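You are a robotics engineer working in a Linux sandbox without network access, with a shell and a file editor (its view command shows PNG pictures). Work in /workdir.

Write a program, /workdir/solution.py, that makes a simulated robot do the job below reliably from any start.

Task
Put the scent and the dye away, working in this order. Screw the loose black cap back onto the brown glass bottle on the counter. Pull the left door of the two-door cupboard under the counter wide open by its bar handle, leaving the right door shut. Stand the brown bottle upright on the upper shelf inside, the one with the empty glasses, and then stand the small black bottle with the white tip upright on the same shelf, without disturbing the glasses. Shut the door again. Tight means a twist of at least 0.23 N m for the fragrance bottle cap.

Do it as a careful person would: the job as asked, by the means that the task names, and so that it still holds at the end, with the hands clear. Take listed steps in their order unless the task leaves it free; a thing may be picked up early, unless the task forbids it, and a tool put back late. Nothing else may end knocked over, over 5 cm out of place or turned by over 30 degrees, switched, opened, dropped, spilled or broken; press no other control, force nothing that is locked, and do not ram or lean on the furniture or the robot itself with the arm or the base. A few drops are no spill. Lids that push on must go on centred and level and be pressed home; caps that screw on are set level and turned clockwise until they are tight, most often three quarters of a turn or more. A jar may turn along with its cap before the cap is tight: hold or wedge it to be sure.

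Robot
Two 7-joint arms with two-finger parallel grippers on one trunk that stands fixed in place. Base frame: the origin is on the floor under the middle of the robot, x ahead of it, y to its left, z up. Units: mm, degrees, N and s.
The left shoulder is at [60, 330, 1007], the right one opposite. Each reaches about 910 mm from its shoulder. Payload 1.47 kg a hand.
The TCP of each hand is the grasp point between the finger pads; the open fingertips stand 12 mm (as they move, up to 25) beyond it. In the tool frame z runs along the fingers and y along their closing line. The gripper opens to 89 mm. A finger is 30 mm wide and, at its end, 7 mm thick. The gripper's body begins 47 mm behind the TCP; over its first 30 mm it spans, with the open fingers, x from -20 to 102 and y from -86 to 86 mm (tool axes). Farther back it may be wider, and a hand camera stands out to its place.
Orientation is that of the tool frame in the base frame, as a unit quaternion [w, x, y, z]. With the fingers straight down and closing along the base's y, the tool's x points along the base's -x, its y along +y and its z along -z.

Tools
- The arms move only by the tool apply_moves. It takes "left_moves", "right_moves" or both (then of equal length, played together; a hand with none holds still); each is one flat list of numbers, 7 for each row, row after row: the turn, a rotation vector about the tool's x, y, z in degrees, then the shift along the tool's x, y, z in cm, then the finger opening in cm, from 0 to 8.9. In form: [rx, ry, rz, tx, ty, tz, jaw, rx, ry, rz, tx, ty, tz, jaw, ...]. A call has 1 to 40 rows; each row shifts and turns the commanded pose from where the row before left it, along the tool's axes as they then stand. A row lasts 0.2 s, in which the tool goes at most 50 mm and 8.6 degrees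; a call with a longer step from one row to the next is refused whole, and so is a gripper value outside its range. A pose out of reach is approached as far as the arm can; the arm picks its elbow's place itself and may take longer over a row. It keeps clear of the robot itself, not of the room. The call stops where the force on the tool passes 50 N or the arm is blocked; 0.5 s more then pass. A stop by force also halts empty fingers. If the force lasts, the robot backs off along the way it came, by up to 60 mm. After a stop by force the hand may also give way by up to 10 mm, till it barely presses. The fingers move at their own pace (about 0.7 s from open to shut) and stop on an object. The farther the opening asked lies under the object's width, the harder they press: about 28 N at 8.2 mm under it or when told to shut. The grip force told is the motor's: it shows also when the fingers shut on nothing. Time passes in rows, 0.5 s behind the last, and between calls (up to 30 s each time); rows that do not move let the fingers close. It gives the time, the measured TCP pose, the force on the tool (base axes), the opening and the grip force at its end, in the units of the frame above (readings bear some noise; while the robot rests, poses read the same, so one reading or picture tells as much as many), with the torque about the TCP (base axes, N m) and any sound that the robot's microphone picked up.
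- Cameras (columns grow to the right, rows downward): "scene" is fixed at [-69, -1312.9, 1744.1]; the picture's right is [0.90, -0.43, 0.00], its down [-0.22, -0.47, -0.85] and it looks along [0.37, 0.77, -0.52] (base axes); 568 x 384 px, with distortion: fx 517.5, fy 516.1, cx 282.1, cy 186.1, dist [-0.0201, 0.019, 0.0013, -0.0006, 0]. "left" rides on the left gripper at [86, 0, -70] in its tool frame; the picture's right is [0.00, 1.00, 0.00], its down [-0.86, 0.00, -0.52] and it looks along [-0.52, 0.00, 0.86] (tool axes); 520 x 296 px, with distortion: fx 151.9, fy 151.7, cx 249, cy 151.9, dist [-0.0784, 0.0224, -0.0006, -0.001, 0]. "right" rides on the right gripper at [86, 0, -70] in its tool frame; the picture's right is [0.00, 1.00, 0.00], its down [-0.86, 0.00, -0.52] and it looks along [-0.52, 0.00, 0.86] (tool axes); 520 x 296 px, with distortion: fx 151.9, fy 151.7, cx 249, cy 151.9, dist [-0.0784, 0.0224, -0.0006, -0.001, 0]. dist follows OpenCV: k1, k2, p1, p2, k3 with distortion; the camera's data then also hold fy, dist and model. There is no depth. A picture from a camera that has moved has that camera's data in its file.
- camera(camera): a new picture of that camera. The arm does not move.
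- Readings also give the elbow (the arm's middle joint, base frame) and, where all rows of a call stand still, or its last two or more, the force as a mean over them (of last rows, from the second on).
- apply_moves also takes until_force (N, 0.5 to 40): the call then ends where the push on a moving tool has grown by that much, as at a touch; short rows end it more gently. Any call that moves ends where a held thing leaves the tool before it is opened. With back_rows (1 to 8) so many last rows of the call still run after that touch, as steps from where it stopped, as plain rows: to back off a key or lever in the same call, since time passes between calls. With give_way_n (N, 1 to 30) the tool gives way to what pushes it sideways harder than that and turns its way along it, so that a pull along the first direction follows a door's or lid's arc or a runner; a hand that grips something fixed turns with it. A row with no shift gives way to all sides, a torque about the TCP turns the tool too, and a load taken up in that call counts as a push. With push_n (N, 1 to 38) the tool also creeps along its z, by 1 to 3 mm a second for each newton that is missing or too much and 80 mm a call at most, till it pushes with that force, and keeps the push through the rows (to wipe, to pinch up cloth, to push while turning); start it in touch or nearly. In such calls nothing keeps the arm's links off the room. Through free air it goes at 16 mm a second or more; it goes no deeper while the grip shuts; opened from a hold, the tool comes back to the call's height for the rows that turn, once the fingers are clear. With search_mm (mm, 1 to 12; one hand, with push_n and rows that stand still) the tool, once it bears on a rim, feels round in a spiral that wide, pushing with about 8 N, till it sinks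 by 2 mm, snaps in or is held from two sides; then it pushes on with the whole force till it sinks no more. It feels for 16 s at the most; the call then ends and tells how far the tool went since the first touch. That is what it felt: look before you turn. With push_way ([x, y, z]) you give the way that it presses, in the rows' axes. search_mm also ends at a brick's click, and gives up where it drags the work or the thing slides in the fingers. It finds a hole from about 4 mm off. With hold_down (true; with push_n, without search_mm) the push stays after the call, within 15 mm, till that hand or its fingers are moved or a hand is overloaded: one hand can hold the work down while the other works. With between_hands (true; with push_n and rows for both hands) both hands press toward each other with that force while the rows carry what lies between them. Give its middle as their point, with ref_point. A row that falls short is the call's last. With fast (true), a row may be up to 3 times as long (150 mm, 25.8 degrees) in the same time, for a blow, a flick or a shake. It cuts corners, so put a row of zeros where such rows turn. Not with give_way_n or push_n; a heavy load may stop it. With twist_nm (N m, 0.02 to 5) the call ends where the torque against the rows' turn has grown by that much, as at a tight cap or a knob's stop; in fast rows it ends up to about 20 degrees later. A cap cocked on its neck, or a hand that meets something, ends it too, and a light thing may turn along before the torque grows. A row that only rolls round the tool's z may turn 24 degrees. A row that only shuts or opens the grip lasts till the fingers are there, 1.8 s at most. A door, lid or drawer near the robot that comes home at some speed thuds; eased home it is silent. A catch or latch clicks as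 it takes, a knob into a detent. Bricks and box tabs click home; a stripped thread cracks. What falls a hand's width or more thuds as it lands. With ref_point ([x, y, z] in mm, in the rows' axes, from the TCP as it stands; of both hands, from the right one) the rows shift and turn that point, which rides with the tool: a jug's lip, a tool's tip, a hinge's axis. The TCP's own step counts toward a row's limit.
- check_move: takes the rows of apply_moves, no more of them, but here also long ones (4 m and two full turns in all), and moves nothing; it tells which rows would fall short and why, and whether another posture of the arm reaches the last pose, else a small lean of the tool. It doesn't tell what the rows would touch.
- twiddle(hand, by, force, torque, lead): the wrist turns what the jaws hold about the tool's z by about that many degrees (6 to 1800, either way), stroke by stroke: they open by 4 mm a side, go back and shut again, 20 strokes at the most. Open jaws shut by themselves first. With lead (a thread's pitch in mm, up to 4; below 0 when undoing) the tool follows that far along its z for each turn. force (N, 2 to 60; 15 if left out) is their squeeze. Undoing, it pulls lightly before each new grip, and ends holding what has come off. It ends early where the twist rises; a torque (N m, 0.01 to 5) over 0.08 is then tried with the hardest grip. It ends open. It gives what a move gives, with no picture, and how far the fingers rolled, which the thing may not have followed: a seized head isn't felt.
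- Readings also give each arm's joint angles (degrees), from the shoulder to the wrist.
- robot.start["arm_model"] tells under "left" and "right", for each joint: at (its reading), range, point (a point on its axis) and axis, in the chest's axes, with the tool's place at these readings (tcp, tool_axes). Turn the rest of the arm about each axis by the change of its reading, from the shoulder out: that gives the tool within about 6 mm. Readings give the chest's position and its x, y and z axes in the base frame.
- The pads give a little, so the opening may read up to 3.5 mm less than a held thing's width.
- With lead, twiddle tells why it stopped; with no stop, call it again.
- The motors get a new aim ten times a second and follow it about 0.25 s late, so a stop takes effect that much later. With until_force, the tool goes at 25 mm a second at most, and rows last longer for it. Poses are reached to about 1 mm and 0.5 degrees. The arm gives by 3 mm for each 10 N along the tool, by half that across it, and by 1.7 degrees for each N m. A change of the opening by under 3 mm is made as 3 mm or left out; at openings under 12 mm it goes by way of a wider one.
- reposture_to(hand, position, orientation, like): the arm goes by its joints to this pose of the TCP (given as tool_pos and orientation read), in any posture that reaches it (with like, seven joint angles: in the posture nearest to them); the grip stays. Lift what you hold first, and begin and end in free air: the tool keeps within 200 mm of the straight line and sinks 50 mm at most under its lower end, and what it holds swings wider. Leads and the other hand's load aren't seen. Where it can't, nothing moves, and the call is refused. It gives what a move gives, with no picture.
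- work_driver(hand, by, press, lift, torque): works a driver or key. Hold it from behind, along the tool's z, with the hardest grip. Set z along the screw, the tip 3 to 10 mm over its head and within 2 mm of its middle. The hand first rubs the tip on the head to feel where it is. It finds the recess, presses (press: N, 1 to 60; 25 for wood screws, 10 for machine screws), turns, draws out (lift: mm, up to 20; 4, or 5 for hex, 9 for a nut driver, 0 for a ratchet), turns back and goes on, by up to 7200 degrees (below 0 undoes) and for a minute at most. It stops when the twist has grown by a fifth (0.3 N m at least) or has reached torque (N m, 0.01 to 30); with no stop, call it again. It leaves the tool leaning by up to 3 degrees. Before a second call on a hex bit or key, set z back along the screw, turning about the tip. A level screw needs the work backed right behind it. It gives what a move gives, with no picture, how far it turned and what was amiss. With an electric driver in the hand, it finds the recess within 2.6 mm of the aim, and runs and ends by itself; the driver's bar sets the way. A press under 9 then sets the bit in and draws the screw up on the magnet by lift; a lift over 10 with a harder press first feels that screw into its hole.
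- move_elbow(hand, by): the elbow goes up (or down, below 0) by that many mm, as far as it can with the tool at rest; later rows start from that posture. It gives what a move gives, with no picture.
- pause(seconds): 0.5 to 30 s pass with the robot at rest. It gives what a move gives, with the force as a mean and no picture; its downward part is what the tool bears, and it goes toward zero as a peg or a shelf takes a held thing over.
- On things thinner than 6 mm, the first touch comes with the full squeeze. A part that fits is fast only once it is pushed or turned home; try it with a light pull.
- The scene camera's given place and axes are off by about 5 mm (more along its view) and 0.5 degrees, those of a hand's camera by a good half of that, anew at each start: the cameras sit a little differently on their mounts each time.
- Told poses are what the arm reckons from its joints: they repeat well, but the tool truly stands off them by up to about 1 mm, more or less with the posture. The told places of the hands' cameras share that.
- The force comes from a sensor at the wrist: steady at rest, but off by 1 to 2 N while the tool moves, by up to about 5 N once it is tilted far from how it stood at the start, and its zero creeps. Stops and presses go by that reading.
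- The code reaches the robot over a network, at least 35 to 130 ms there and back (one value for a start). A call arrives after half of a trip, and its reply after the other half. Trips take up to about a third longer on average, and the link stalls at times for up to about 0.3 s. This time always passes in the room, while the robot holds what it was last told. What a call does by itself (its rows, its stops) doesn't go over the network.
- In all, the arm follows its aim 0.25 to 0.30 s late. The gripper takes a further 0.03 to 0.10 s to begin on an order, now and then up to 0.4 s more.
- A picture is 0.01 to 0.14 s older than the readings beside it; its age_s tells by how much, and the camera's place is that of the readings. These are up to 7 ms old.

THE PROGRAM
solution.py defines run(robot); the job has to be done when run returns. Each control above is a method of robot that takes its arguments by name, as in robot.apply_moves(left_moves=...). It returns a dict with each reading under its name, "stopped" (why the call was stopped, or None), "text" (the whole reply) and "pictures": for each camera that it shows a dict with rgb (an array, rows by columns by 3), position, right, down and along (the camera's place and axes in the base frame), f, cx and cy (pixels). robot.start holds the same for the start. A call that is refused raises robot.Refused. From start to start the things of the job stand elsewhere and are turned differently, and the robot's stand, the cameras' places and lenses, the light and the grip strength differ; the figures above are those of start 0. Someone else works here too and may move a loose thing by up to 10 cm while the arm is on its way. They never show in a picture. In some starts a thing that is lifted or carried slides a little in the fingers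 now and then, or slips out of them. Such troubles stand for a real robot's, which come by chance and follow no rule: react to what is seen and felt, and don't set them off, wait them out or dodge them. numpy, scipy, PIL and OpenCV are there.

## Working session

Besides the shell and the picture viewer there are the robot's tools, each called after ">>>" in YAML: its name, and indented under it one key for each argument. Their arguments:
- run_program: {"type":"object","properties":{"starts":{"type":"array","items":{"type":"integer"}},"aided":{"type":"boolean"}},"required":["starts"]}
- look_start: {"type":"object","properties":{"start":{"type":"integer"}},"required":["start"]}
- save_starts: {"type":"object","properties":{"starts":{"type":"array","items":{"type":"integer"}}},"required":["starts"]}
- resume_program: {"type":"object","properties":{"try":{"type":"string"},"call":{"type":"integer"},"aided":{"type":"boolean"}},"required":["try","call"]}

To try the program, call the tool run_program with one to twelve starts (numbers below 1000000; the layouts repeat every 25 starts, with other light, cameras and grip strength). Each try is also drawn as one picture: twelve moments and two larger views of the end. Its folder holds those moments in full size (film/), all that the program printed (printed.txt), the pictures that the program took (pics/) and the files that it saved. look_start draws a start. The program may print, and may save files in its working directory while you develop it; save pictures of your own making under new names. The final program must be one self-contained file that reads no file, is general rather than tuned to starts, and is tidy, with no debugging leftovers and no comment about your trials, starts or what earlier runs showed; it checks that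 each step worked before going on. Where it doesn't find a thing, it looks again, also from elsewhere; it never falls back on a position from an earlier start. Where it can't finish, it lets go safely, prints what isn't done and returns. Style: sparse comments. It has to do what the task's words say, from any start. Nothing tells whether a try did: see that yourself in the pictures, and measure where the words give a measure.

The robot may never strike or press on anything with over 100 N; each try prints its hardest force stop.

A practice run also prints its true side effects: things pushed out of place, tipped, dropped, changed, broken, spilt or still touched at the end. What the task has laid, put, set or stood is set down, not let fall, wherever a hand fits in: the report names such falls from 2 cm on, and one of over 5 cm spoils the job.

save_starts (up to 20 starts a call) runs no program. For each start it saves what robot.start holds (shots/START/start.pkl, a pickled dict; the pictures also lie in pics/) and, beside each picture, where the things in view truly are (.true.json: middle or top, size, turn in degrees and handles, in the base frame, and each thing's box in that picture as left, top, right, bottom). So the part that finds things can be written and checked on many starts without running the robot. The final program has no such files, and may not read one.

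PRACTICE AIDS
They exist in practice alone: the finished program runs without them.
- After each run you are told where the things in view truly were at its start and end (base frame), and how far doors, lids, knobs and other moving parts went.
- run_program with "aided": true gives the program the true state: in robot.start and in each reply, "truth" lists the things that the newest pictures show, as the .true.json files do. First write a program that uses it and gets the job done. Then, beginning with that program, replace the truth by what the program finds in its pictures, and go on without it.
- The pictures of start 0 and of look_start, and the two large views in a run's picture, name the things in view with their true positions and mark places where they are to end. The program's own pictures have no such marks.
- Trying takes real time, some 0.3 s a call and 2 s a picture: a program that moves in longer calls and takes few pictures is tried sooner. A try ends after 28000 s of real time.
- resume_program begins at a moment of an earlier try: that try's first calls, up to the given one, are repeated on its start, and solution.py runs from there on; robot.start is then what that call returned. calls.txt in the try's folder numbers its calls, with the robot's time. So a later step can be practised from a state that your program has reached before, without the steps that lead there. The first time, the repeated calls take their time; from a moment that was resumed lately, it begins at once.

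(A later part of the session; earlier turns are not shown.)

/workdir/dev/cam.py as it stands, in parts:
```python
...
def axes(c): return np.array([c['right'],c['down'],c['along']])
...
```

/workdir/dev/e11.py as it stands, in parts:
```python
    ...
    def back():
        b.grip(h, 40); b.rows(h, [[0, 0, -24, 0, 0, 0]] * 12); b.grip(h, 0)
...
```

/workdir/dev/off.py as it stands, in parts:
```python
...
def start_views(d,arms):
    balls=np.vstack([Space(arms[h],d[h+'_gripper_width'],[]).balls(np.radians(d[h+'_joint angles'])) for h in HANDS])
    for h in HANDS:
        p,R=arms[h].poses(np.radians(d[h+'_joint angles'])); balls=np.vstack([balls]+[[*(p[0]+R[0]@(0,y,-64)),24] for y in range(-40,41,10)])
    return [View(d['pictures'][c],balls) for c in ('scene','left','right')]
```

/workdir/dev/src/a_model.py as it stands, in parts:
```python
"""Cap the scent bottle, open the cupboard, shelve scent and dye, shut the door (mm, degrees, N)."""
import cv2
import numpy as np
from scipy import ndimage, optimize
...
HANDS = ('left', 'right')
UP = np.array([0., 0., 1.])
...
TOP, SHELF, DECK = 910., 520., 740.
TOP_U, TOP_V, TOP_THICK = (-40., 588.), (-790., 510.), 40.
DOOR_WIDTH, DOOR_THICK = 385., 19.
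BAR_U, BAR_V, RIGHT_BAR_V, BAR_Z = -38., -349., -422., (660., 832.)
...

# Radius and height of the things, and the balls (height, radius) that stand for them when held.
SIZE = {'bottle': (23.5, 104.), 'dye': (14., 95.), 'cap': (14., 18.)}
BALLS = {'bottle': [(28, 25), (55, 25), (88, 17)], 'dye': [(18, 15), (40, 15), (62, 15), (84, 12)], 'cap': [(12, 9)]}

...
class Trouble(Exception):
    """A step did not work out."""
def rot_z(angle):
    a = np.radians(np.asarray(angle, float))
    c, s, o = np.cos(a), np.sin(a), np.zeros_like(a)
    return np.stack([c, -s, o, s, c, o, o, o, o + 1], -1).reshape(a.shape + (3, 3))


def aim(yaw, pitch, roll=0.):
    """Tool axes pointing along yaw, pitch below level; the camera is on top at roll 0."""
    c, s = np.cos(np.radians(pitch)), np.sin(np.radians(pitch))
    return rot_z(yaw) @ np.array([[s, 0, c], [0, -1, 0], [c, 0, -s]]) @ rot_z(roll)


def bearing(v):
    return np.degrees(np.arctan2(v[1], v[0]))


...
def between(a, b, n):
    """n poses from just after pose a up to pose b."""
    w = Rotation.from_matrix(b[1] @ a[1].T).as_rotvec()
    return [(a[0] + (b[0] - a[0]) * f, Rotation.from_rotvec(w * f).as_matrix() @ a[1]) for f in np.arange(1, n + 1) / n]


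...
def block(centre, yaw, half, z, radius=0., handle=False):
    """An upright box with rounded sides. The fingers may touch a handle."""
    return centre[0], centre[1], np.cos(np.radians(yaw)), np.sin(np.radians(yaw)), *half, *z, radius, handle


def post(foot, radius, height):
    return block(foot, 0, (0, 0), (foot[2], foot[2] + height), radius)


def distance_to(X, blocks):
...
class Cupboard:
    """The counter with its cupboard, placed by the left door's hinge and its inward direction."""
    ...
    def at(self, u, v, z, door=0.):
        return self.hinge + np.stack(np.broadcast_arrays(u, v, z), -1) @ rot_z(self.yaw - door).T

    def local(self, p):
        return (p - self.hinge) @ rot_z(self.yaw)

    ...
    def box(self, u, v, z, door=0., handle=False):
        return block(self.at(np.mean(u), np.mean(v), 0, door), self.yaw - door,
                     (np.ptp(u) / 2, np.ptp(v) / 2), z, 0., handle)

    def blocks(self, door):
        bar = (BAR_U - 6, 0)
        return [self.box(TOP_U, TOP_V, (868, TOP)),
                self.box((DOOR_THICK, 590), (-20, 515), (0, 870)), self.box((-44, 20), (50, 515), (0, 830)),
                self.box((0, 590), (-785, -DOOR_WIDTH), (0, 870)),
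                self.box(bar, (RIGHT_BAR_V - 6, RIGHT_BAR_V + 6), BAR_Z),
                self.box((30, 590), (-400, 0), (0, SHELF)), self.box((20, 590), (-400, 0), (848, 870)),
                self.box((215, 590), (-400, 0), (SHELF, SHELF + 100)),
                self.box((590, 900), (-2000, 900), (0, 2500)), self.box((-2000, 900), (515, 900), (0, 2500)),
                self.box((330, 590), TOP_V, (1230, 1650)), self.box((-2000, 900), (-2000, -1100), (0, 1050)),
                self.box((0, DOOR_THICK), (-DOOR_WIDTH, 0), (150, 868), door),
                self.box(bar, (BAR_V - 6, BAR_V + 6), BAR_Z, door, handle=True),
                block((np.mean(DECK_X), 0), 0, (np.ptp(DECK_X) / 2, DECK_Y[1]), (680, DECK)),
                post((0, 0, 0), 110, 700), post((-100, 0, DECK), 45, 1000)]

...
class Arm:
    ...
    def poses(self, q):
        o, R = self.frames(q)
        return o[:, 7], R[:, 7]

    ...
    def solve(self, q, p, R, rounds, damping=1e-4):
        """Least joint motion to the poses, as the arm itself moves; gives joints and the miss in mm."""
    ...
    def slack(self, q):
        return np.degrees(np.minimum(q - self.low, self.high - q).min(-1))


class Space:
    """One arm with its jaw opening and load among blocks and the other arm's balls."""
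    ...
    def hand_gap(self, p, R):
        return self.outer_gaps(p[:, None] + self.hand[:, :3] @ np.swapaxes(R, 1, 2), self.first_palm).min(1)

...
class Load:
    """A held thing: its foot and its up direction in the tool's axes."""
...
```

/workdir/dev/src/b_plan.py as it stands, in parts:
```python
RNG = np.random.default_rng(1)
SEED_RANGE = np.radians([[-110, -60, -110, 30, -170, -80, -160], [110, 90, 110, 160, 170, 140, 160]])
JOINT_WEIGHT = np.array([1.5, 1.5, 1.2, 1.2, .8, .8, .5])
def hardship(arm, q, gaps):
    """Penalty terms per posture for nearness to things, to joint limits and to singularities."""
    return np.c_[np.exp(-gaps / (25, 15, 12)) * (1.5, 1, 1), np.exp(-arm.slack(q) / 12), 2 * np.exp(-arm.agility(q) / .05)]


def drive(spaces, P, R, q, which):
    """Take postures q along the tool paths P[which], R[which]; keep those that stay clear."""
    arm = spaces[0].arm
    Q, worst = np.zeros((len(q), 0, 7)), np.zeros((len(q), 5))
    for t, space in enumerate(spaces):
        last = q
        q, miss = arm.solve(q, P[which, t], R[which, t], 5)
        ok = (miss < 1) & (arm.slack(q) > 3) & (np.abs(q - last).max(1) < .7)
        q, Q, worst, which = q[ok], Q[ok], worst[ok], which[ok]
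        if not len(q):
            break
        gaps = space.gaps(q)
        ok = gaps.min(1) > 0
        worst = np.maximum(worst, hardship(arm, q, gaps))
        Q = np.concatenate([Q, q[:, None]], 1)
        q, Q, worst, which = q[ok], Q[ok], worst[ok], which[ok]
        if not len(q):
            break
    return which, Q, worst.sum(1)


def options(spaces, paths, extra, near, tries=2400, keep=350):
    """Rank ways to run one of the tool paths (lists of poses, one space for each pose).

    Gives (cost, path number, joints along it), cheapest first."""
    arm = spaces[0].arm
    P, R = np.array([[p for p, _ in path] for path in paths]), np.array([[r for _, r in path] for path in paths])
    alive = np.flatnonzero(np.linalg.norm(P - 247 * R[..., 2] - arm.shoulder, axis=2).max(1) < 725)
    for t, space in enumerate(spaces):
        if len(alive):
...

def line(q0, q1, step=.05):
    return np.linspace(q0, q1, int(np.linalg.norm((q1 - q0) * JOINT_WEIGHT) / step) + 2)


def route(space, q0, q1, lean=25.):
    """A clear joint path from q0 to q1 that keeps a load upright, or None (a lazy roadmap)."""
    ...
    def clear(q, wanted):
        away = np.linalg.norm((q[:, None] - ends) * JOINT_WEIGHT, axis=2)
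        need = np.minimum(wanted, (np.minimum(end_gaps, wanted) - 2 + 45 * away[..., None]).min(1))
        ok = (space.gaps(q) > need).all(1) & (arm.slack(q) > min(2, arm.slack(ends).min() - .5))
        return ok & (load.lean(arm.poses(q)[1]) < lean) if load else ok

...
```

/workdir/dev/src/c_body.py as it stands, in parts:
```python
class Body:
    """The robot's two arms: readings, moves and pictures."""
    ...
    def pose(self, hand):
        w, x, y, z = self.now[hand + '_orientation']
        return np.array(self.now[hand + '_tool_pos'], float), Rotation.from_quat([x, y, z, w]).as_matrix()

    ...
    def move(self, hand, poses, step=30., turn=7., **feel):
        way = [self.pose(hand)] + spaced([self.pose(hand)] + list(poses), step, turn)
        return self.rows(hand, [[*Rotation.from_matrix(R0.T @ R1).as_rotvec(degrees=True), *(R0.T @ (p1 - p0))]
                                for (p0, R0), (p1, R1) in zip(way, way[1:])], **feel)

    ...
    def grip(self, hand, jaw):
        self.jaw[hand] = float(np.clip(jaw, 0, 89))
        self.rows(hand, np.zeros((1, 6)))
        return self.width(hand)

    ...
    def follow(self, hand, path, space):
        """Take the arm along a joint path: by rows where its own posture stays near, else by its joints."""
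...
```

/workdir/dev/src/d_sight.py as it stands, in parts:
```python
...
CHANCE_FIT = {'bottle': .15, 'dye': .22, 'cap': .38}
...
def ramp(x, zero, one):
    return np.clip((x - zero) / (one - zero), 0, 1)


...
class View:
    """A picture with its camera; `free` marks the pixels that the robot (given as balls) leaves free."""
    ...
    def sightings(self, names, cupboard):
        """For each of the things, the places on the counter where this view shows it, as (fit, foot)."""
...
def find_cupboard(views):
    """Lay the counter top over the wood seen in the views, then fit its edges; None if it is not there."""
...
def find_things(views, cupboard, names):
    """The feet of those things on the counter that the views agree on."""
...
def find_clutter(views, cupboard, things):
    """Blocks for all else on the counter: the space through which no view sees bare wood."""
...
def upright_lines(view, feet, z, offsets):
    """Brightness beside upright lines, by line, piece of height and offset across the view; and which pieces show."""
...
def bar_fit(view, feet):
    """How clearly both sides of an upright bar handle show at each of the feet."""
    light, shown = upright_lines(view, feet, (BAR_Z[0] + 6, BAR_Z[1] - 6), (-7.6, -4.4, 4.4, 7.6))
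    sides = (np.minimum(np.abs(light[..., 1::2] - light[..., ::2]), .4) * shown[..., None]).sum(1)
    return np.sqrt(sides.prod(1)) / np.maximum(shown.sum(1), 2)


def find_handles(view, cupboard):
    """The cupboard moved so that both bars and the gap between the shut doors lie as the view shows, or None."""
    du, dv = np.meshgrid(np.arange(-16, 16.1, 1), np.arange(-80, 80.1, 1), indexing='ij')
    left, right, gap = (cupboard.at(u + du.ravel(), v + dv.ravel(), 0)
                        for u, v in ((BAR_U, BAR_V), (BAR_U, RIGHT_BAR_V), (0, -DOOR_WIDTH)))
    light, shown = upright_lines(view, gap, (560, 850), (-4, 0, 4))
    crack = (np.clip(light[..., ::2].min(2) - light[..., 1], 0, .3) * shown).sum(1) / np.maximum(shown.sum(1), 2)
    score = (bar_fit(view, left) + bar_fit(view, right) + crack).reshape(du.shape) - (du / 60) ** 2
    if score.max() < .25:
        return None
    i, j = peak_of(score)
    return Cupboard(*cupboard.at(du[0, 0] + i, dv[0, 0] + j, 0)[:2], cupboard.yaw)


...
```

```bash
cd /workdir; python3 - <<'E'
p='/workdir/dev/src/d_sight.py'; s=open(p).read()
a=s.index("def find_handles(")
s=s[:a]+'''def find_handles(view, cupboard):
    """The cupboard moved sideways till both bars and the gap between the shut doors lie as seen, or None."""
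    shifts = np.arange(-80, 80, .5)
    left, right, gap = (cupboard.at(u, v + shifts, 0) for u, v in ((BAR_U, BAR_V), (BAR_U, RIGHT_BAR_V), (0, -DOOR_WIDTH)))
    light, shown = upright_lines(view, gap, (560, 850), (-4, 0, 4))
    crack = (np.clip(light[..., ::2].min(2) - light[..., 1], 0, .3) * shown).sum(1) / np.maximum(shown.sum(1), 2)
    score = sum(ndimage.gaussian_filter1d(part, 3) for part in (bar_fit(view, left), bar_fit(view, right), crack))
    if score.max() < .15:
        return None
    return Cupboard(*cupboard.at(0, shifts[np.argmax(score)], 0)[:2], cupboard.yaw)
'''
open(p,'w').write(s)

p='/workdir/dev/src/b_plan.py'; s=open(p).read()
a=s.index("def options("); b=s.index("def line(")
s=s[:a]+'''def options(spaces, paths, extra, near, travel, tries=2400, keep=300):
    """Rank ways to run one of the tool paths (lists of poses, one space for each pose) from the posture near.

    Gives (cost, path number, joints along it, whether a straight move leads there), cheapest first."""
    arm = spaces[0].arm
    P, R = np.array([[p for p, _ in path] for path in paths]), np.array([[r for _, r in path] for path in paths])
    extra = np.broadcast_to(extra, len(paths))
    alive = np.flatnonzero(np.linalg.norm(P - 247 * R[..., 2] - arm.shoulder, axis=2).max(1) < 725)
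    for t, space in enumerate(spaces):
        if len(alive):
            alive = alive[space.hand_gap(P[alive, t], R[alive, t]) > 0]
    if not len(alive):
        return []

    def effort(q):
        return .15 * np.linalg.norm((q - near) * JOINT_WEIGHT, axis=-1)

    def tried(q, which, surcharge, straight):
        rows, Q, cost = drive(spaces, P[which], R[which], q)
        return [(c + effort(way[0]) + extra[which[i]] + surcharge[i], which[i], way, straight)
                for c, i, way in zip(cost, rows, Q)]

    which = alive[np.argsort(extra[alive] + RNG.uniform(0, .5, len(alive)))[:keep]]
    (here,), (axes,) = arm.poses(near)
    f = np.linspace(0, 1, 15)[1:, None]
    turns = (Rotation.from_matrix(R[which, 0] @ axes.T).as_rotvec()[:, None] * f).reshape(-1, 3)
    rows, Q, cost = drive([travel] * len(f), here + (P[which, :1] - here) * f,
                          Rotation.from_rotvec(turns).as_matrix().reshape(len(which), -1, 3, 3) @ axes,
                          np.tile(near, (len(which), 1)))
    found = tried(Q[:, -1], which[rows], .3 * cost, True) if len(rows) else []

    which = np.resize(RNG.permutation(alive), min(tries, 60 * len(alive)))
    q, miss = arm.solve(RNG.uniform(*SEED_RANGE, (len(which), 7)), P[which, 0], R[which, 0], 18, 1e-3)
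    ok = (miss < 3) & (arm.slack(q) > 3)
    q, which = q[ok], which[ok]
    if len(q):
        gaps = spaces[0].gaps(q)
        guess = hardship(arm, q, gaps).sum(1) + effort(q) + extra[which] + RNG.uniform(0, .7, len(q))
        order = [i for i in np.argsort(guess) if gaps[i].min() > 0]
        for first in range(0, len(order), keep):
            part = order[first:first + keep]
            found += tried(q[part], which[part], np.full(len(part), .7), False)
            if len(found) > keep // 4:
                break
    return sorted(found, key=lambda option: option[0])


'''+s[b:]
a=s.index("def drive("); b=s.index("def options(")
s=s[:a]+'''def drive(spaces, P, R, q):
    """Take each posture along its tool path; gives the numbers, joints and hardship of those that stay clear."""
    arm = spaces[0].arm
    rows, Q, worst = np.arange(len(q)), q[:, None], np.zeros((len(q), 5))
    for t, space in enumerate(spaces):
        q, miss = arm.solve(Q[:, -1], P[rows, t], R[rows, t], 5)
        gaps = space.gaps(q)
        ok = (miss < 1) & (arm.slack(q) > 3) & (np.abs(q - Q[:, -1]).max(1) < .7) & (gaps.min(1) > 0)
        worst = np.maximum(worst, hardship(arm, q, gaps))
        rows, Q, worst = rows[ok], np.concatenate([Q, q[:, None]], 1)[ok], worst[ok]
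        if not len(rows):
            break
    return rows, Q[:, 1:], worst.sum(1)


'''+s[b:]
open(p,'w').write(s)
E
cat > dev/src/e_work.py <<'E'


OTHER = {'left': 'right', 'right': 'left'}
JAW = {'bottle': 76., 'dye': 58., 'cap': 48.}
SIDE_PITCHES = (12, 20, 28, 36, 44)
HOVER = TOP + 165
Plan = namedtuple('Plan', 'cost hand tag path joints straight travel')


class NoWay(Trouble):
    """No clear way was found for the arm."""


def raised(pose, by):
    return pose[0] + by * UP, pose[1]


def backed(pose, by):
    return pose[0] - by * pose[1][:, 2], pose[1]


def chain(poses, counts):
    """The poses with so many steps from each to the next."""
    return poses[:1] + [pose for a, b, n in zip(poses, poses[1:], counts) for pose in between(a, b, n)]


def grasp(name, foot, yaw, pitch):
    R = aim(yaw, pitch)
    if name == 'cap':
        return foot + (3.5 + 15 * R[2, 0]) * UP - 24.5 * R[:, 2], R
    return foot + (SIZE[name][1] - 40 if pitch > 60 else .4 * SIZE[name][1]) * UP, R


def way_in(pose):
    """From above down to a grasp on the counter, in six poses."""
    before = backed(pose, 80)
    return chain([raised(before, max(HOVER - before[0][2], 30)), before, pose], (3, 2))


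class Workplace:
    """What is known of the room, and the ways of looking, reaching, taking and setting down in it."""

    def __init__(self, robot):
        self.body = Body(robot)
        self.cupboard, self.door, self.clutter = None, 0., []
        self.things, self.load = {}, dict.fromkeys(HANDS)
        self.loose = ['bottle', 'dye', 'cap']
        self.views = []

    def view(self, camera, pictures=None):
        pictures = pictures or self.body.robot.camera(camera=camera)['pictures']
        balls = []
        for hand in HANDS:
            p, R = self.body.pose(hand)
            space = Space(self.body.arms[hand], self.body.width(hand), [], load=self.load[hand])
            own = np.vstack([space.hand, [(0, y, -64, 24) for y in range(-40, 41, 10)]])
            balls += [space.balls(self.body.joints(hand))[:space.first_palm], np.c_[p + own[:, :3] @ R.T, own[:, 3]]]
        return View(pictures[camera], np.vstack(balls))

    def standing(self):
        held = [load.name for load in self.load.values() if load]
        return [name for name in self.loose if name not in held]

    def survey(self, pictures=None):
        """Find the counter and what stands on it with all cameras, from other places too where need be."""
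        views = [self.view(camera, pictures) for camera in ('scene', *HANDS)]
        for hand, ahead in ((None, 0), ('right', 420), ('left', 420), ('right', 600), ('left', 600)):
            if hand and self.cupboard:
                self.attempt(self.hover, hand, ahead)
            elif hand:
                self.body.rows(hand, [[0, 0, 15 if ahead < 500 else -15, 0, 0, 0]] * 2)
            if hand:
                views += [self.view(hand), self.view('scene')]
            self.cupboard = self.cupboard or find_cupboard(views)
            if self.cupboard:
                things = find_things(views, self.cupboard, self.standing())
                self.things.update(things)
                if len(things) == len(self.standing()):
                    break
        if not self.cupboard:
            raise Trouble('the counter was not found')
        if not self.views:
            self.views, self.clutter = views, find_clutter(views, self.cupboard, things)
        for name in set(self.standing()) - set(things):
            self.things.pop(name, None)

    def where(self, name):
        if name not in self.things:
            raise Trouble(f'the {name} was not found')
        return self.things[name]

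    def look(self, hand, wanted):
        """Update the things from a hand's camera; tells whether all still stand about where they were thought."""
        view, still = self.view(hand), True
        if view.at[2] > HOVER and not self.door:
            self.views.append(view)
        for name, fits in view.sightings(self.standing(), self.cupboard).items():
            old = self.things.get(name)
            fits = [foot for fit, foot in fits if fit > CHANCE_FIT[name] + .17 and np.linalg.norm(foot - view.at) < 520
                    and (old is None or np.linalg.norm(foot - old) < 135)]
            if fits:
                self.things[name] = fits[0]
                still &= old is not None and np.linalg.norm(fits[0] - old) < (14 if name == wanted else 22)
            elif name == wanted:
                raise Trouble(f'the {name} is not where it was')
        return still

    def space(self, hand, jaw, touch=(), load=None, door=None, roof=False, other=None):
        """The room as this arm meets it; its fingers may touch the things named."""
        blocks = self.cupboard.blocks(self.door if door is None else door) + self.clutter
        for name, foot in self.things.items():
            if not (load and load.name == name):
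                margin = 0 if name in touch else 5
                blocks += [block(foot, 0, (0, 0), (foot[2], foot[2] + z), r + margin, name in touch) for r, z in BULK[name]]
        if roof:
            blocks.append(self.cupboard.box(TOP_U, TOP_V, (TOP, TOP + 100)))
        if other is None:
            other = self.balls(OTHER[hand])
        return Space(self.body.arms[hand], jaw, blocks, other, load)

    def balls(self, hand):
        return Space(self.body.arms[hand], self.body.width(hand), [], load=self.load[hand]).balls(self.body.joints(hand))

    def plans(self, hand, candidates, spaces, travel):
        """Ranked plans for candidates of the form (extra cost, tag, tool path)."""
        if not candidates:
            return []
        extra, tags, paths = zip(*candidates)
        return [Plan(cost, hand, tags[i], paths[i], joints, straight, travel)
                for cost, i, joints, straight in options(spaces, paths, extra, self.body.joints(hand), travel)]

    def approach(self, plans, aim_):
        """Bring the hand to the beginning of the best plan that has a clear way to it."""
        plans = sorted(plans, key=lambda plan: plan.cost)
        for plan in plans[:3] + plans[3:40:9] + [plan for plan in plans if plan.straight][:1]:
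            if not plan.straight:
                way = route(plan.travel, self.body.joints(plan.hand), plan.joints[0])
                if way is None:
                    continue
                if not self.body.follow(plan.hand, way, plan.travel):
                    raise Trouble(f'the {plan.hand} arm took another posture than planned')
            self.go(plan.hand, plan.path[:1], 45)
            return plan
        raise NoWay(f'no way was found {aim_}')

    def go(self, hand, poses, step=30.):
        if self.body.move(hand, poses, step):
            raise Trouble(f"the {hand} hand was stopped ({self.body.now['stopped']})")

    def attempt(self, action, *arguments):
        try:
            action(*arguments)
            return True
        except Trouble as trouble:
            print(f'Trouble: {trouble}.')
            return False

    def hover(self, hand, ahead):
        """Hold the hand high, so far from its shoulder toward the counter."""
        shoulder, space = self.body.arms[hand].shoulder, self.space(hand, 89, roof=True)
        to = rot_z(bearing(self.cupboard.at(100, -280, 0) - shoulder))[:, 0]
        candidates = [(0, None, [(shoulder + ahead * to + 170 * UP, aim(bearing(to), pitch, roll))])
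                      for pitch in (60, 75) for roll in (0, 150, 180, 210)]
        self.body.jaw[hand] = 89.
        self.approach(self.plans(hand, candidates, [space], space), 'to look over the counter')

    def park(self, hand):
        """Put an idle hand out of the other's way."""
        shoulder = self.body.arms[hand].shoulder
        spot = shoulder + (250, np.sign(shoulder[1]) * 40, 240)
        if np.linalg.norm(self.body.pose(hand)[0] - spot) > 110:
            space = self.space(hand, self.body.jaw[hand], roof=True)
            candidates = [(abs(shift) / 200, None, [(spot + (0, shift, 0), aim(yaw, pitch, roll))]) for shift in (-70, 0, 70)
                          for yaw in (-40, 0, 40) for pitch in (50, 70, 90) for roll in range(0, 360, 90)]
            self.approach(self.plans(hand, candidates, [space], space), f'to park the {hand} hand')

    def grasp_plans(self, hand, name, pitches, extra=lambda yaw, pitch: 0):
        foot = self.where(name)
        toward = bearing(foot - self.body.arms[hand].shoulder)
        candidates = [(extra(toward + turn, pitch), (toward + turn, pitch), way_in(grasp(name, foot, toward + turn, pitch)))
                      for pitch in pitches for turn in (range(-180, 180, 10) if pitch == 90 else range(-80, 81, 10))]
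        spaces = [self.space(hand, JAW[name])] * 4 + [self.space(hand, JAW[name], [name])] * 2
        return self.plans(hand, candidates, spaces, self.space(hand, JAW[name], roof=True))

    def close_in(self, name, planner):
        """Go down to a thing by the best of the planner's plans, looking on the way; gives that plan."""
        for _ in range(4):
            foot, plans = self.where(name), planner()
            for hand in {plan.hand for plan in plans}:
                self.body.jaw[hand] = JAW[name]
            plan = self.approach(plans, f'to the {name}')
            if not self.look(plan.hand, name):
                continue
            if plan.path[5][1][2, 2] > -.8:
                self.go(plan.hand, [(p + self.things[name] - foot, R) for p, R in plan.path[3:4]])
                if not self.look(plan.hand, name):
                    self.go(plan.hand, plan.path[:1])
                    continue
            plan = plan._replace(path=[(p + self.things[name] - foot, R) for p, R in plan.path])
            self.go(plan.hand, plan.path[5:6], 22)
            return plan
        raise Trouble(f'the {name} kept moving')

    def shut_on(self, hand, name):
        width = self.body.grip(hand, 0)
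        if not -5 < width - 2 * SIZE[name][0] < 3:
            raise Trouble(f'the {name} was not gripped (opening {width} mm)')

    def lift(self, hand, name, by=30.):
        """Take the gripped thing as the hand's load and raise it."""
        p, R = self.body.pose(hand)
        self.load[hand] = Load(name, R.T @ (self.things.pop(name) - p) * (1, 0, 1), R.T @ UP)
        self.go(hand, [raised((p, R), by)], 15)
        self.still_held(hand)

    def still_held(self, hand):
        name = self.load[hand].name
        if self.body.width(hand) < 2 * SIZE[name][0] - 8:
            raise Trouble(f'the {name} slipped out of the fingers')

    def take(self, name, planner):
        hand = self.close_in(name, planner).hand
        self.shut_on(hand, name)
        self.lift(hand, name)
        return hand

    def setting_plans(self, hand, load, R, spots, turns, shelf=False):
        """Plans to set a load, held upright at R, down at one of the spots (extra cost, foot), turned by one of turns."""
        candidates = []
        for extra, foot in spots:
            for turn in turns:
                down = foot - rot_z(turn) @ R @ load.foot, rot_z(turn) @ R
                if shelf:
                    entry = down[0] + 35 * UP - 230 * rot_z(bearing(down[1][:, 2]))[:, 0], down[1]
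                    path = chain([entry, raised(down, 28), down, backed(down, 70), raised(entry, 20)], (5, 1, 2, 4))
                else:
                    path = [raised(down, 28)] + way_in(down)[::-1]
                candidates.append((extra, foot, path))
        loaded, free = self.space(hand, 2 * SIZE[load.name][0], load=load), self.space(hand, JAW[load.name])
        return self.plans(hand, candidates, [loaded] * (6 if shelf else 1) + [free] * (7 if shelf else 6), loaded)

    def set_down(self, hand, plans):
        """Carry the hand's load to its place, lower it till it stands, let go and draw back."""
        name = self.load[hand].name
        plan = self.approach(plans, f'to set the {name} down')
        down = int(np.argmin([p[2] for p, _ in plan.path]))
        if down > 1:
            self.go(hand, [plan.path[down - 1]], 25)
        self.still_held(hand)
        self.body.move(hand, [raised(plan.path[down], -14)], 4, until_force=4.)
        self.still_held(hand)
        if not self.body.now['stopped']:
            raise Trouble(f'the {name} found no ground')
        sunk = self.body.pose(hand)[0] - plan.path[down][0]
        self.body.grip(hand, JAW[name])
        self.load[hand], self.things[name] = None, plan.tag
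        self.go(hand, [(plan.path[down + 2][0] + max(sunk[2], 0) * UP, plan.path[down][1]), plan.path[-1]], 30)

    def spots(self, name, merit):
        """The best free places on the counter as (cost, foot); merit gives the cost of places for the purpose."""
        feet = self.cupboard.at(np.arange(TOP_U[0] + 45, 200, 15.)[:, None], np.arange(-690, 200, 20.), TOP).reshape(-1, 3)
        cost = merit(feet) + self.crowding(name, feet)
        best = []
        for i in np.argsort(cost):
            if len(best) < 8 and all(np.linalg.norm(feet[i] - foot) > 35 for _, foot in best):
                best.append((cost[i], feet[i]))
        return best

    def crowding(self, name, feet):
        others = [post(foot, *SIZE[other]) for other, foot in self.things.items() if other != name]
        room = distance_to(feet + 5 * UP, others + self.clutter + [self.cupboard.box((588, 600), TOP_V, (0, 2000))])
        return 3 * ramp(room, 135, 60) + 20 * (room < 50) + ramp(self.cupboard.local(feet)[:, 0] - TOP_U[0], 65, 15)

    def reach_of(self, hand, feet):
        return np.linalg.norm((feet - self.body.arms[hand].shoulder)[..., :2], axis=-1)

    def put_on_counter(self, hand, merit):
        load = self.load[hand]
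        self.set_down(hand, self.setting_plans(hand, load, self.body.pose(hand)[1], self.spots(load.name, merit),
                                               range(-60, 61, 10)))

    def fetch(self, name, merit):
        """Bring a thing to a better place on the counter, with whichever hand can."""
        spot = self.spots(name, merit)[0][1]
        hands = [hand for hand in HANDS if max(self.reach_of(hand, np.array([spot, self.where(name)]))) < 890]
        pitches = (90, 76, 62) if name == 'cap' else (*SIDE_PITCHES, 90)

        def fitting(hand):
            far = self.reach_of(hand, spot)
            return lambda yaw, pitch: 5 * (far > 910 - 2.6 * pitch) + (name == 'cap') * (90 - pitch) / 50

        hand = self.take(name, lambda: [plan for hand in hands for plan in self.grasp_plans(hand, name, pitches, fitting(hand))])
        self.put_on_counter(hand, merit)
        return hand
E
python3 - <<'E'
p='/workdir/dev/src/a_model.py'; s=open(p).read()
s=s.replace('import cv2\n','from collections import namedtuple\n\nimport cv2\n')
s=s.replace("# Radius and height of the things, and the balls (height, radius) that stand for them when held.","# Radius and height of the things and of their parts, and the balls (height, radius) that stand for them when held.")
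s=s.replace("BALLS = {","BULK = {'bottle': [(23.5, 70), (14, 104)], 'dye': [(14, 63), (10, 92)], 'cap': [(14, 18)]}\nBALLS = {")
s=s.replace("(868, TOP)","(TOP - TOP_THICK - 2, TOP)")
open(p,'w').write(s)
E
```

```text
(no output)
```

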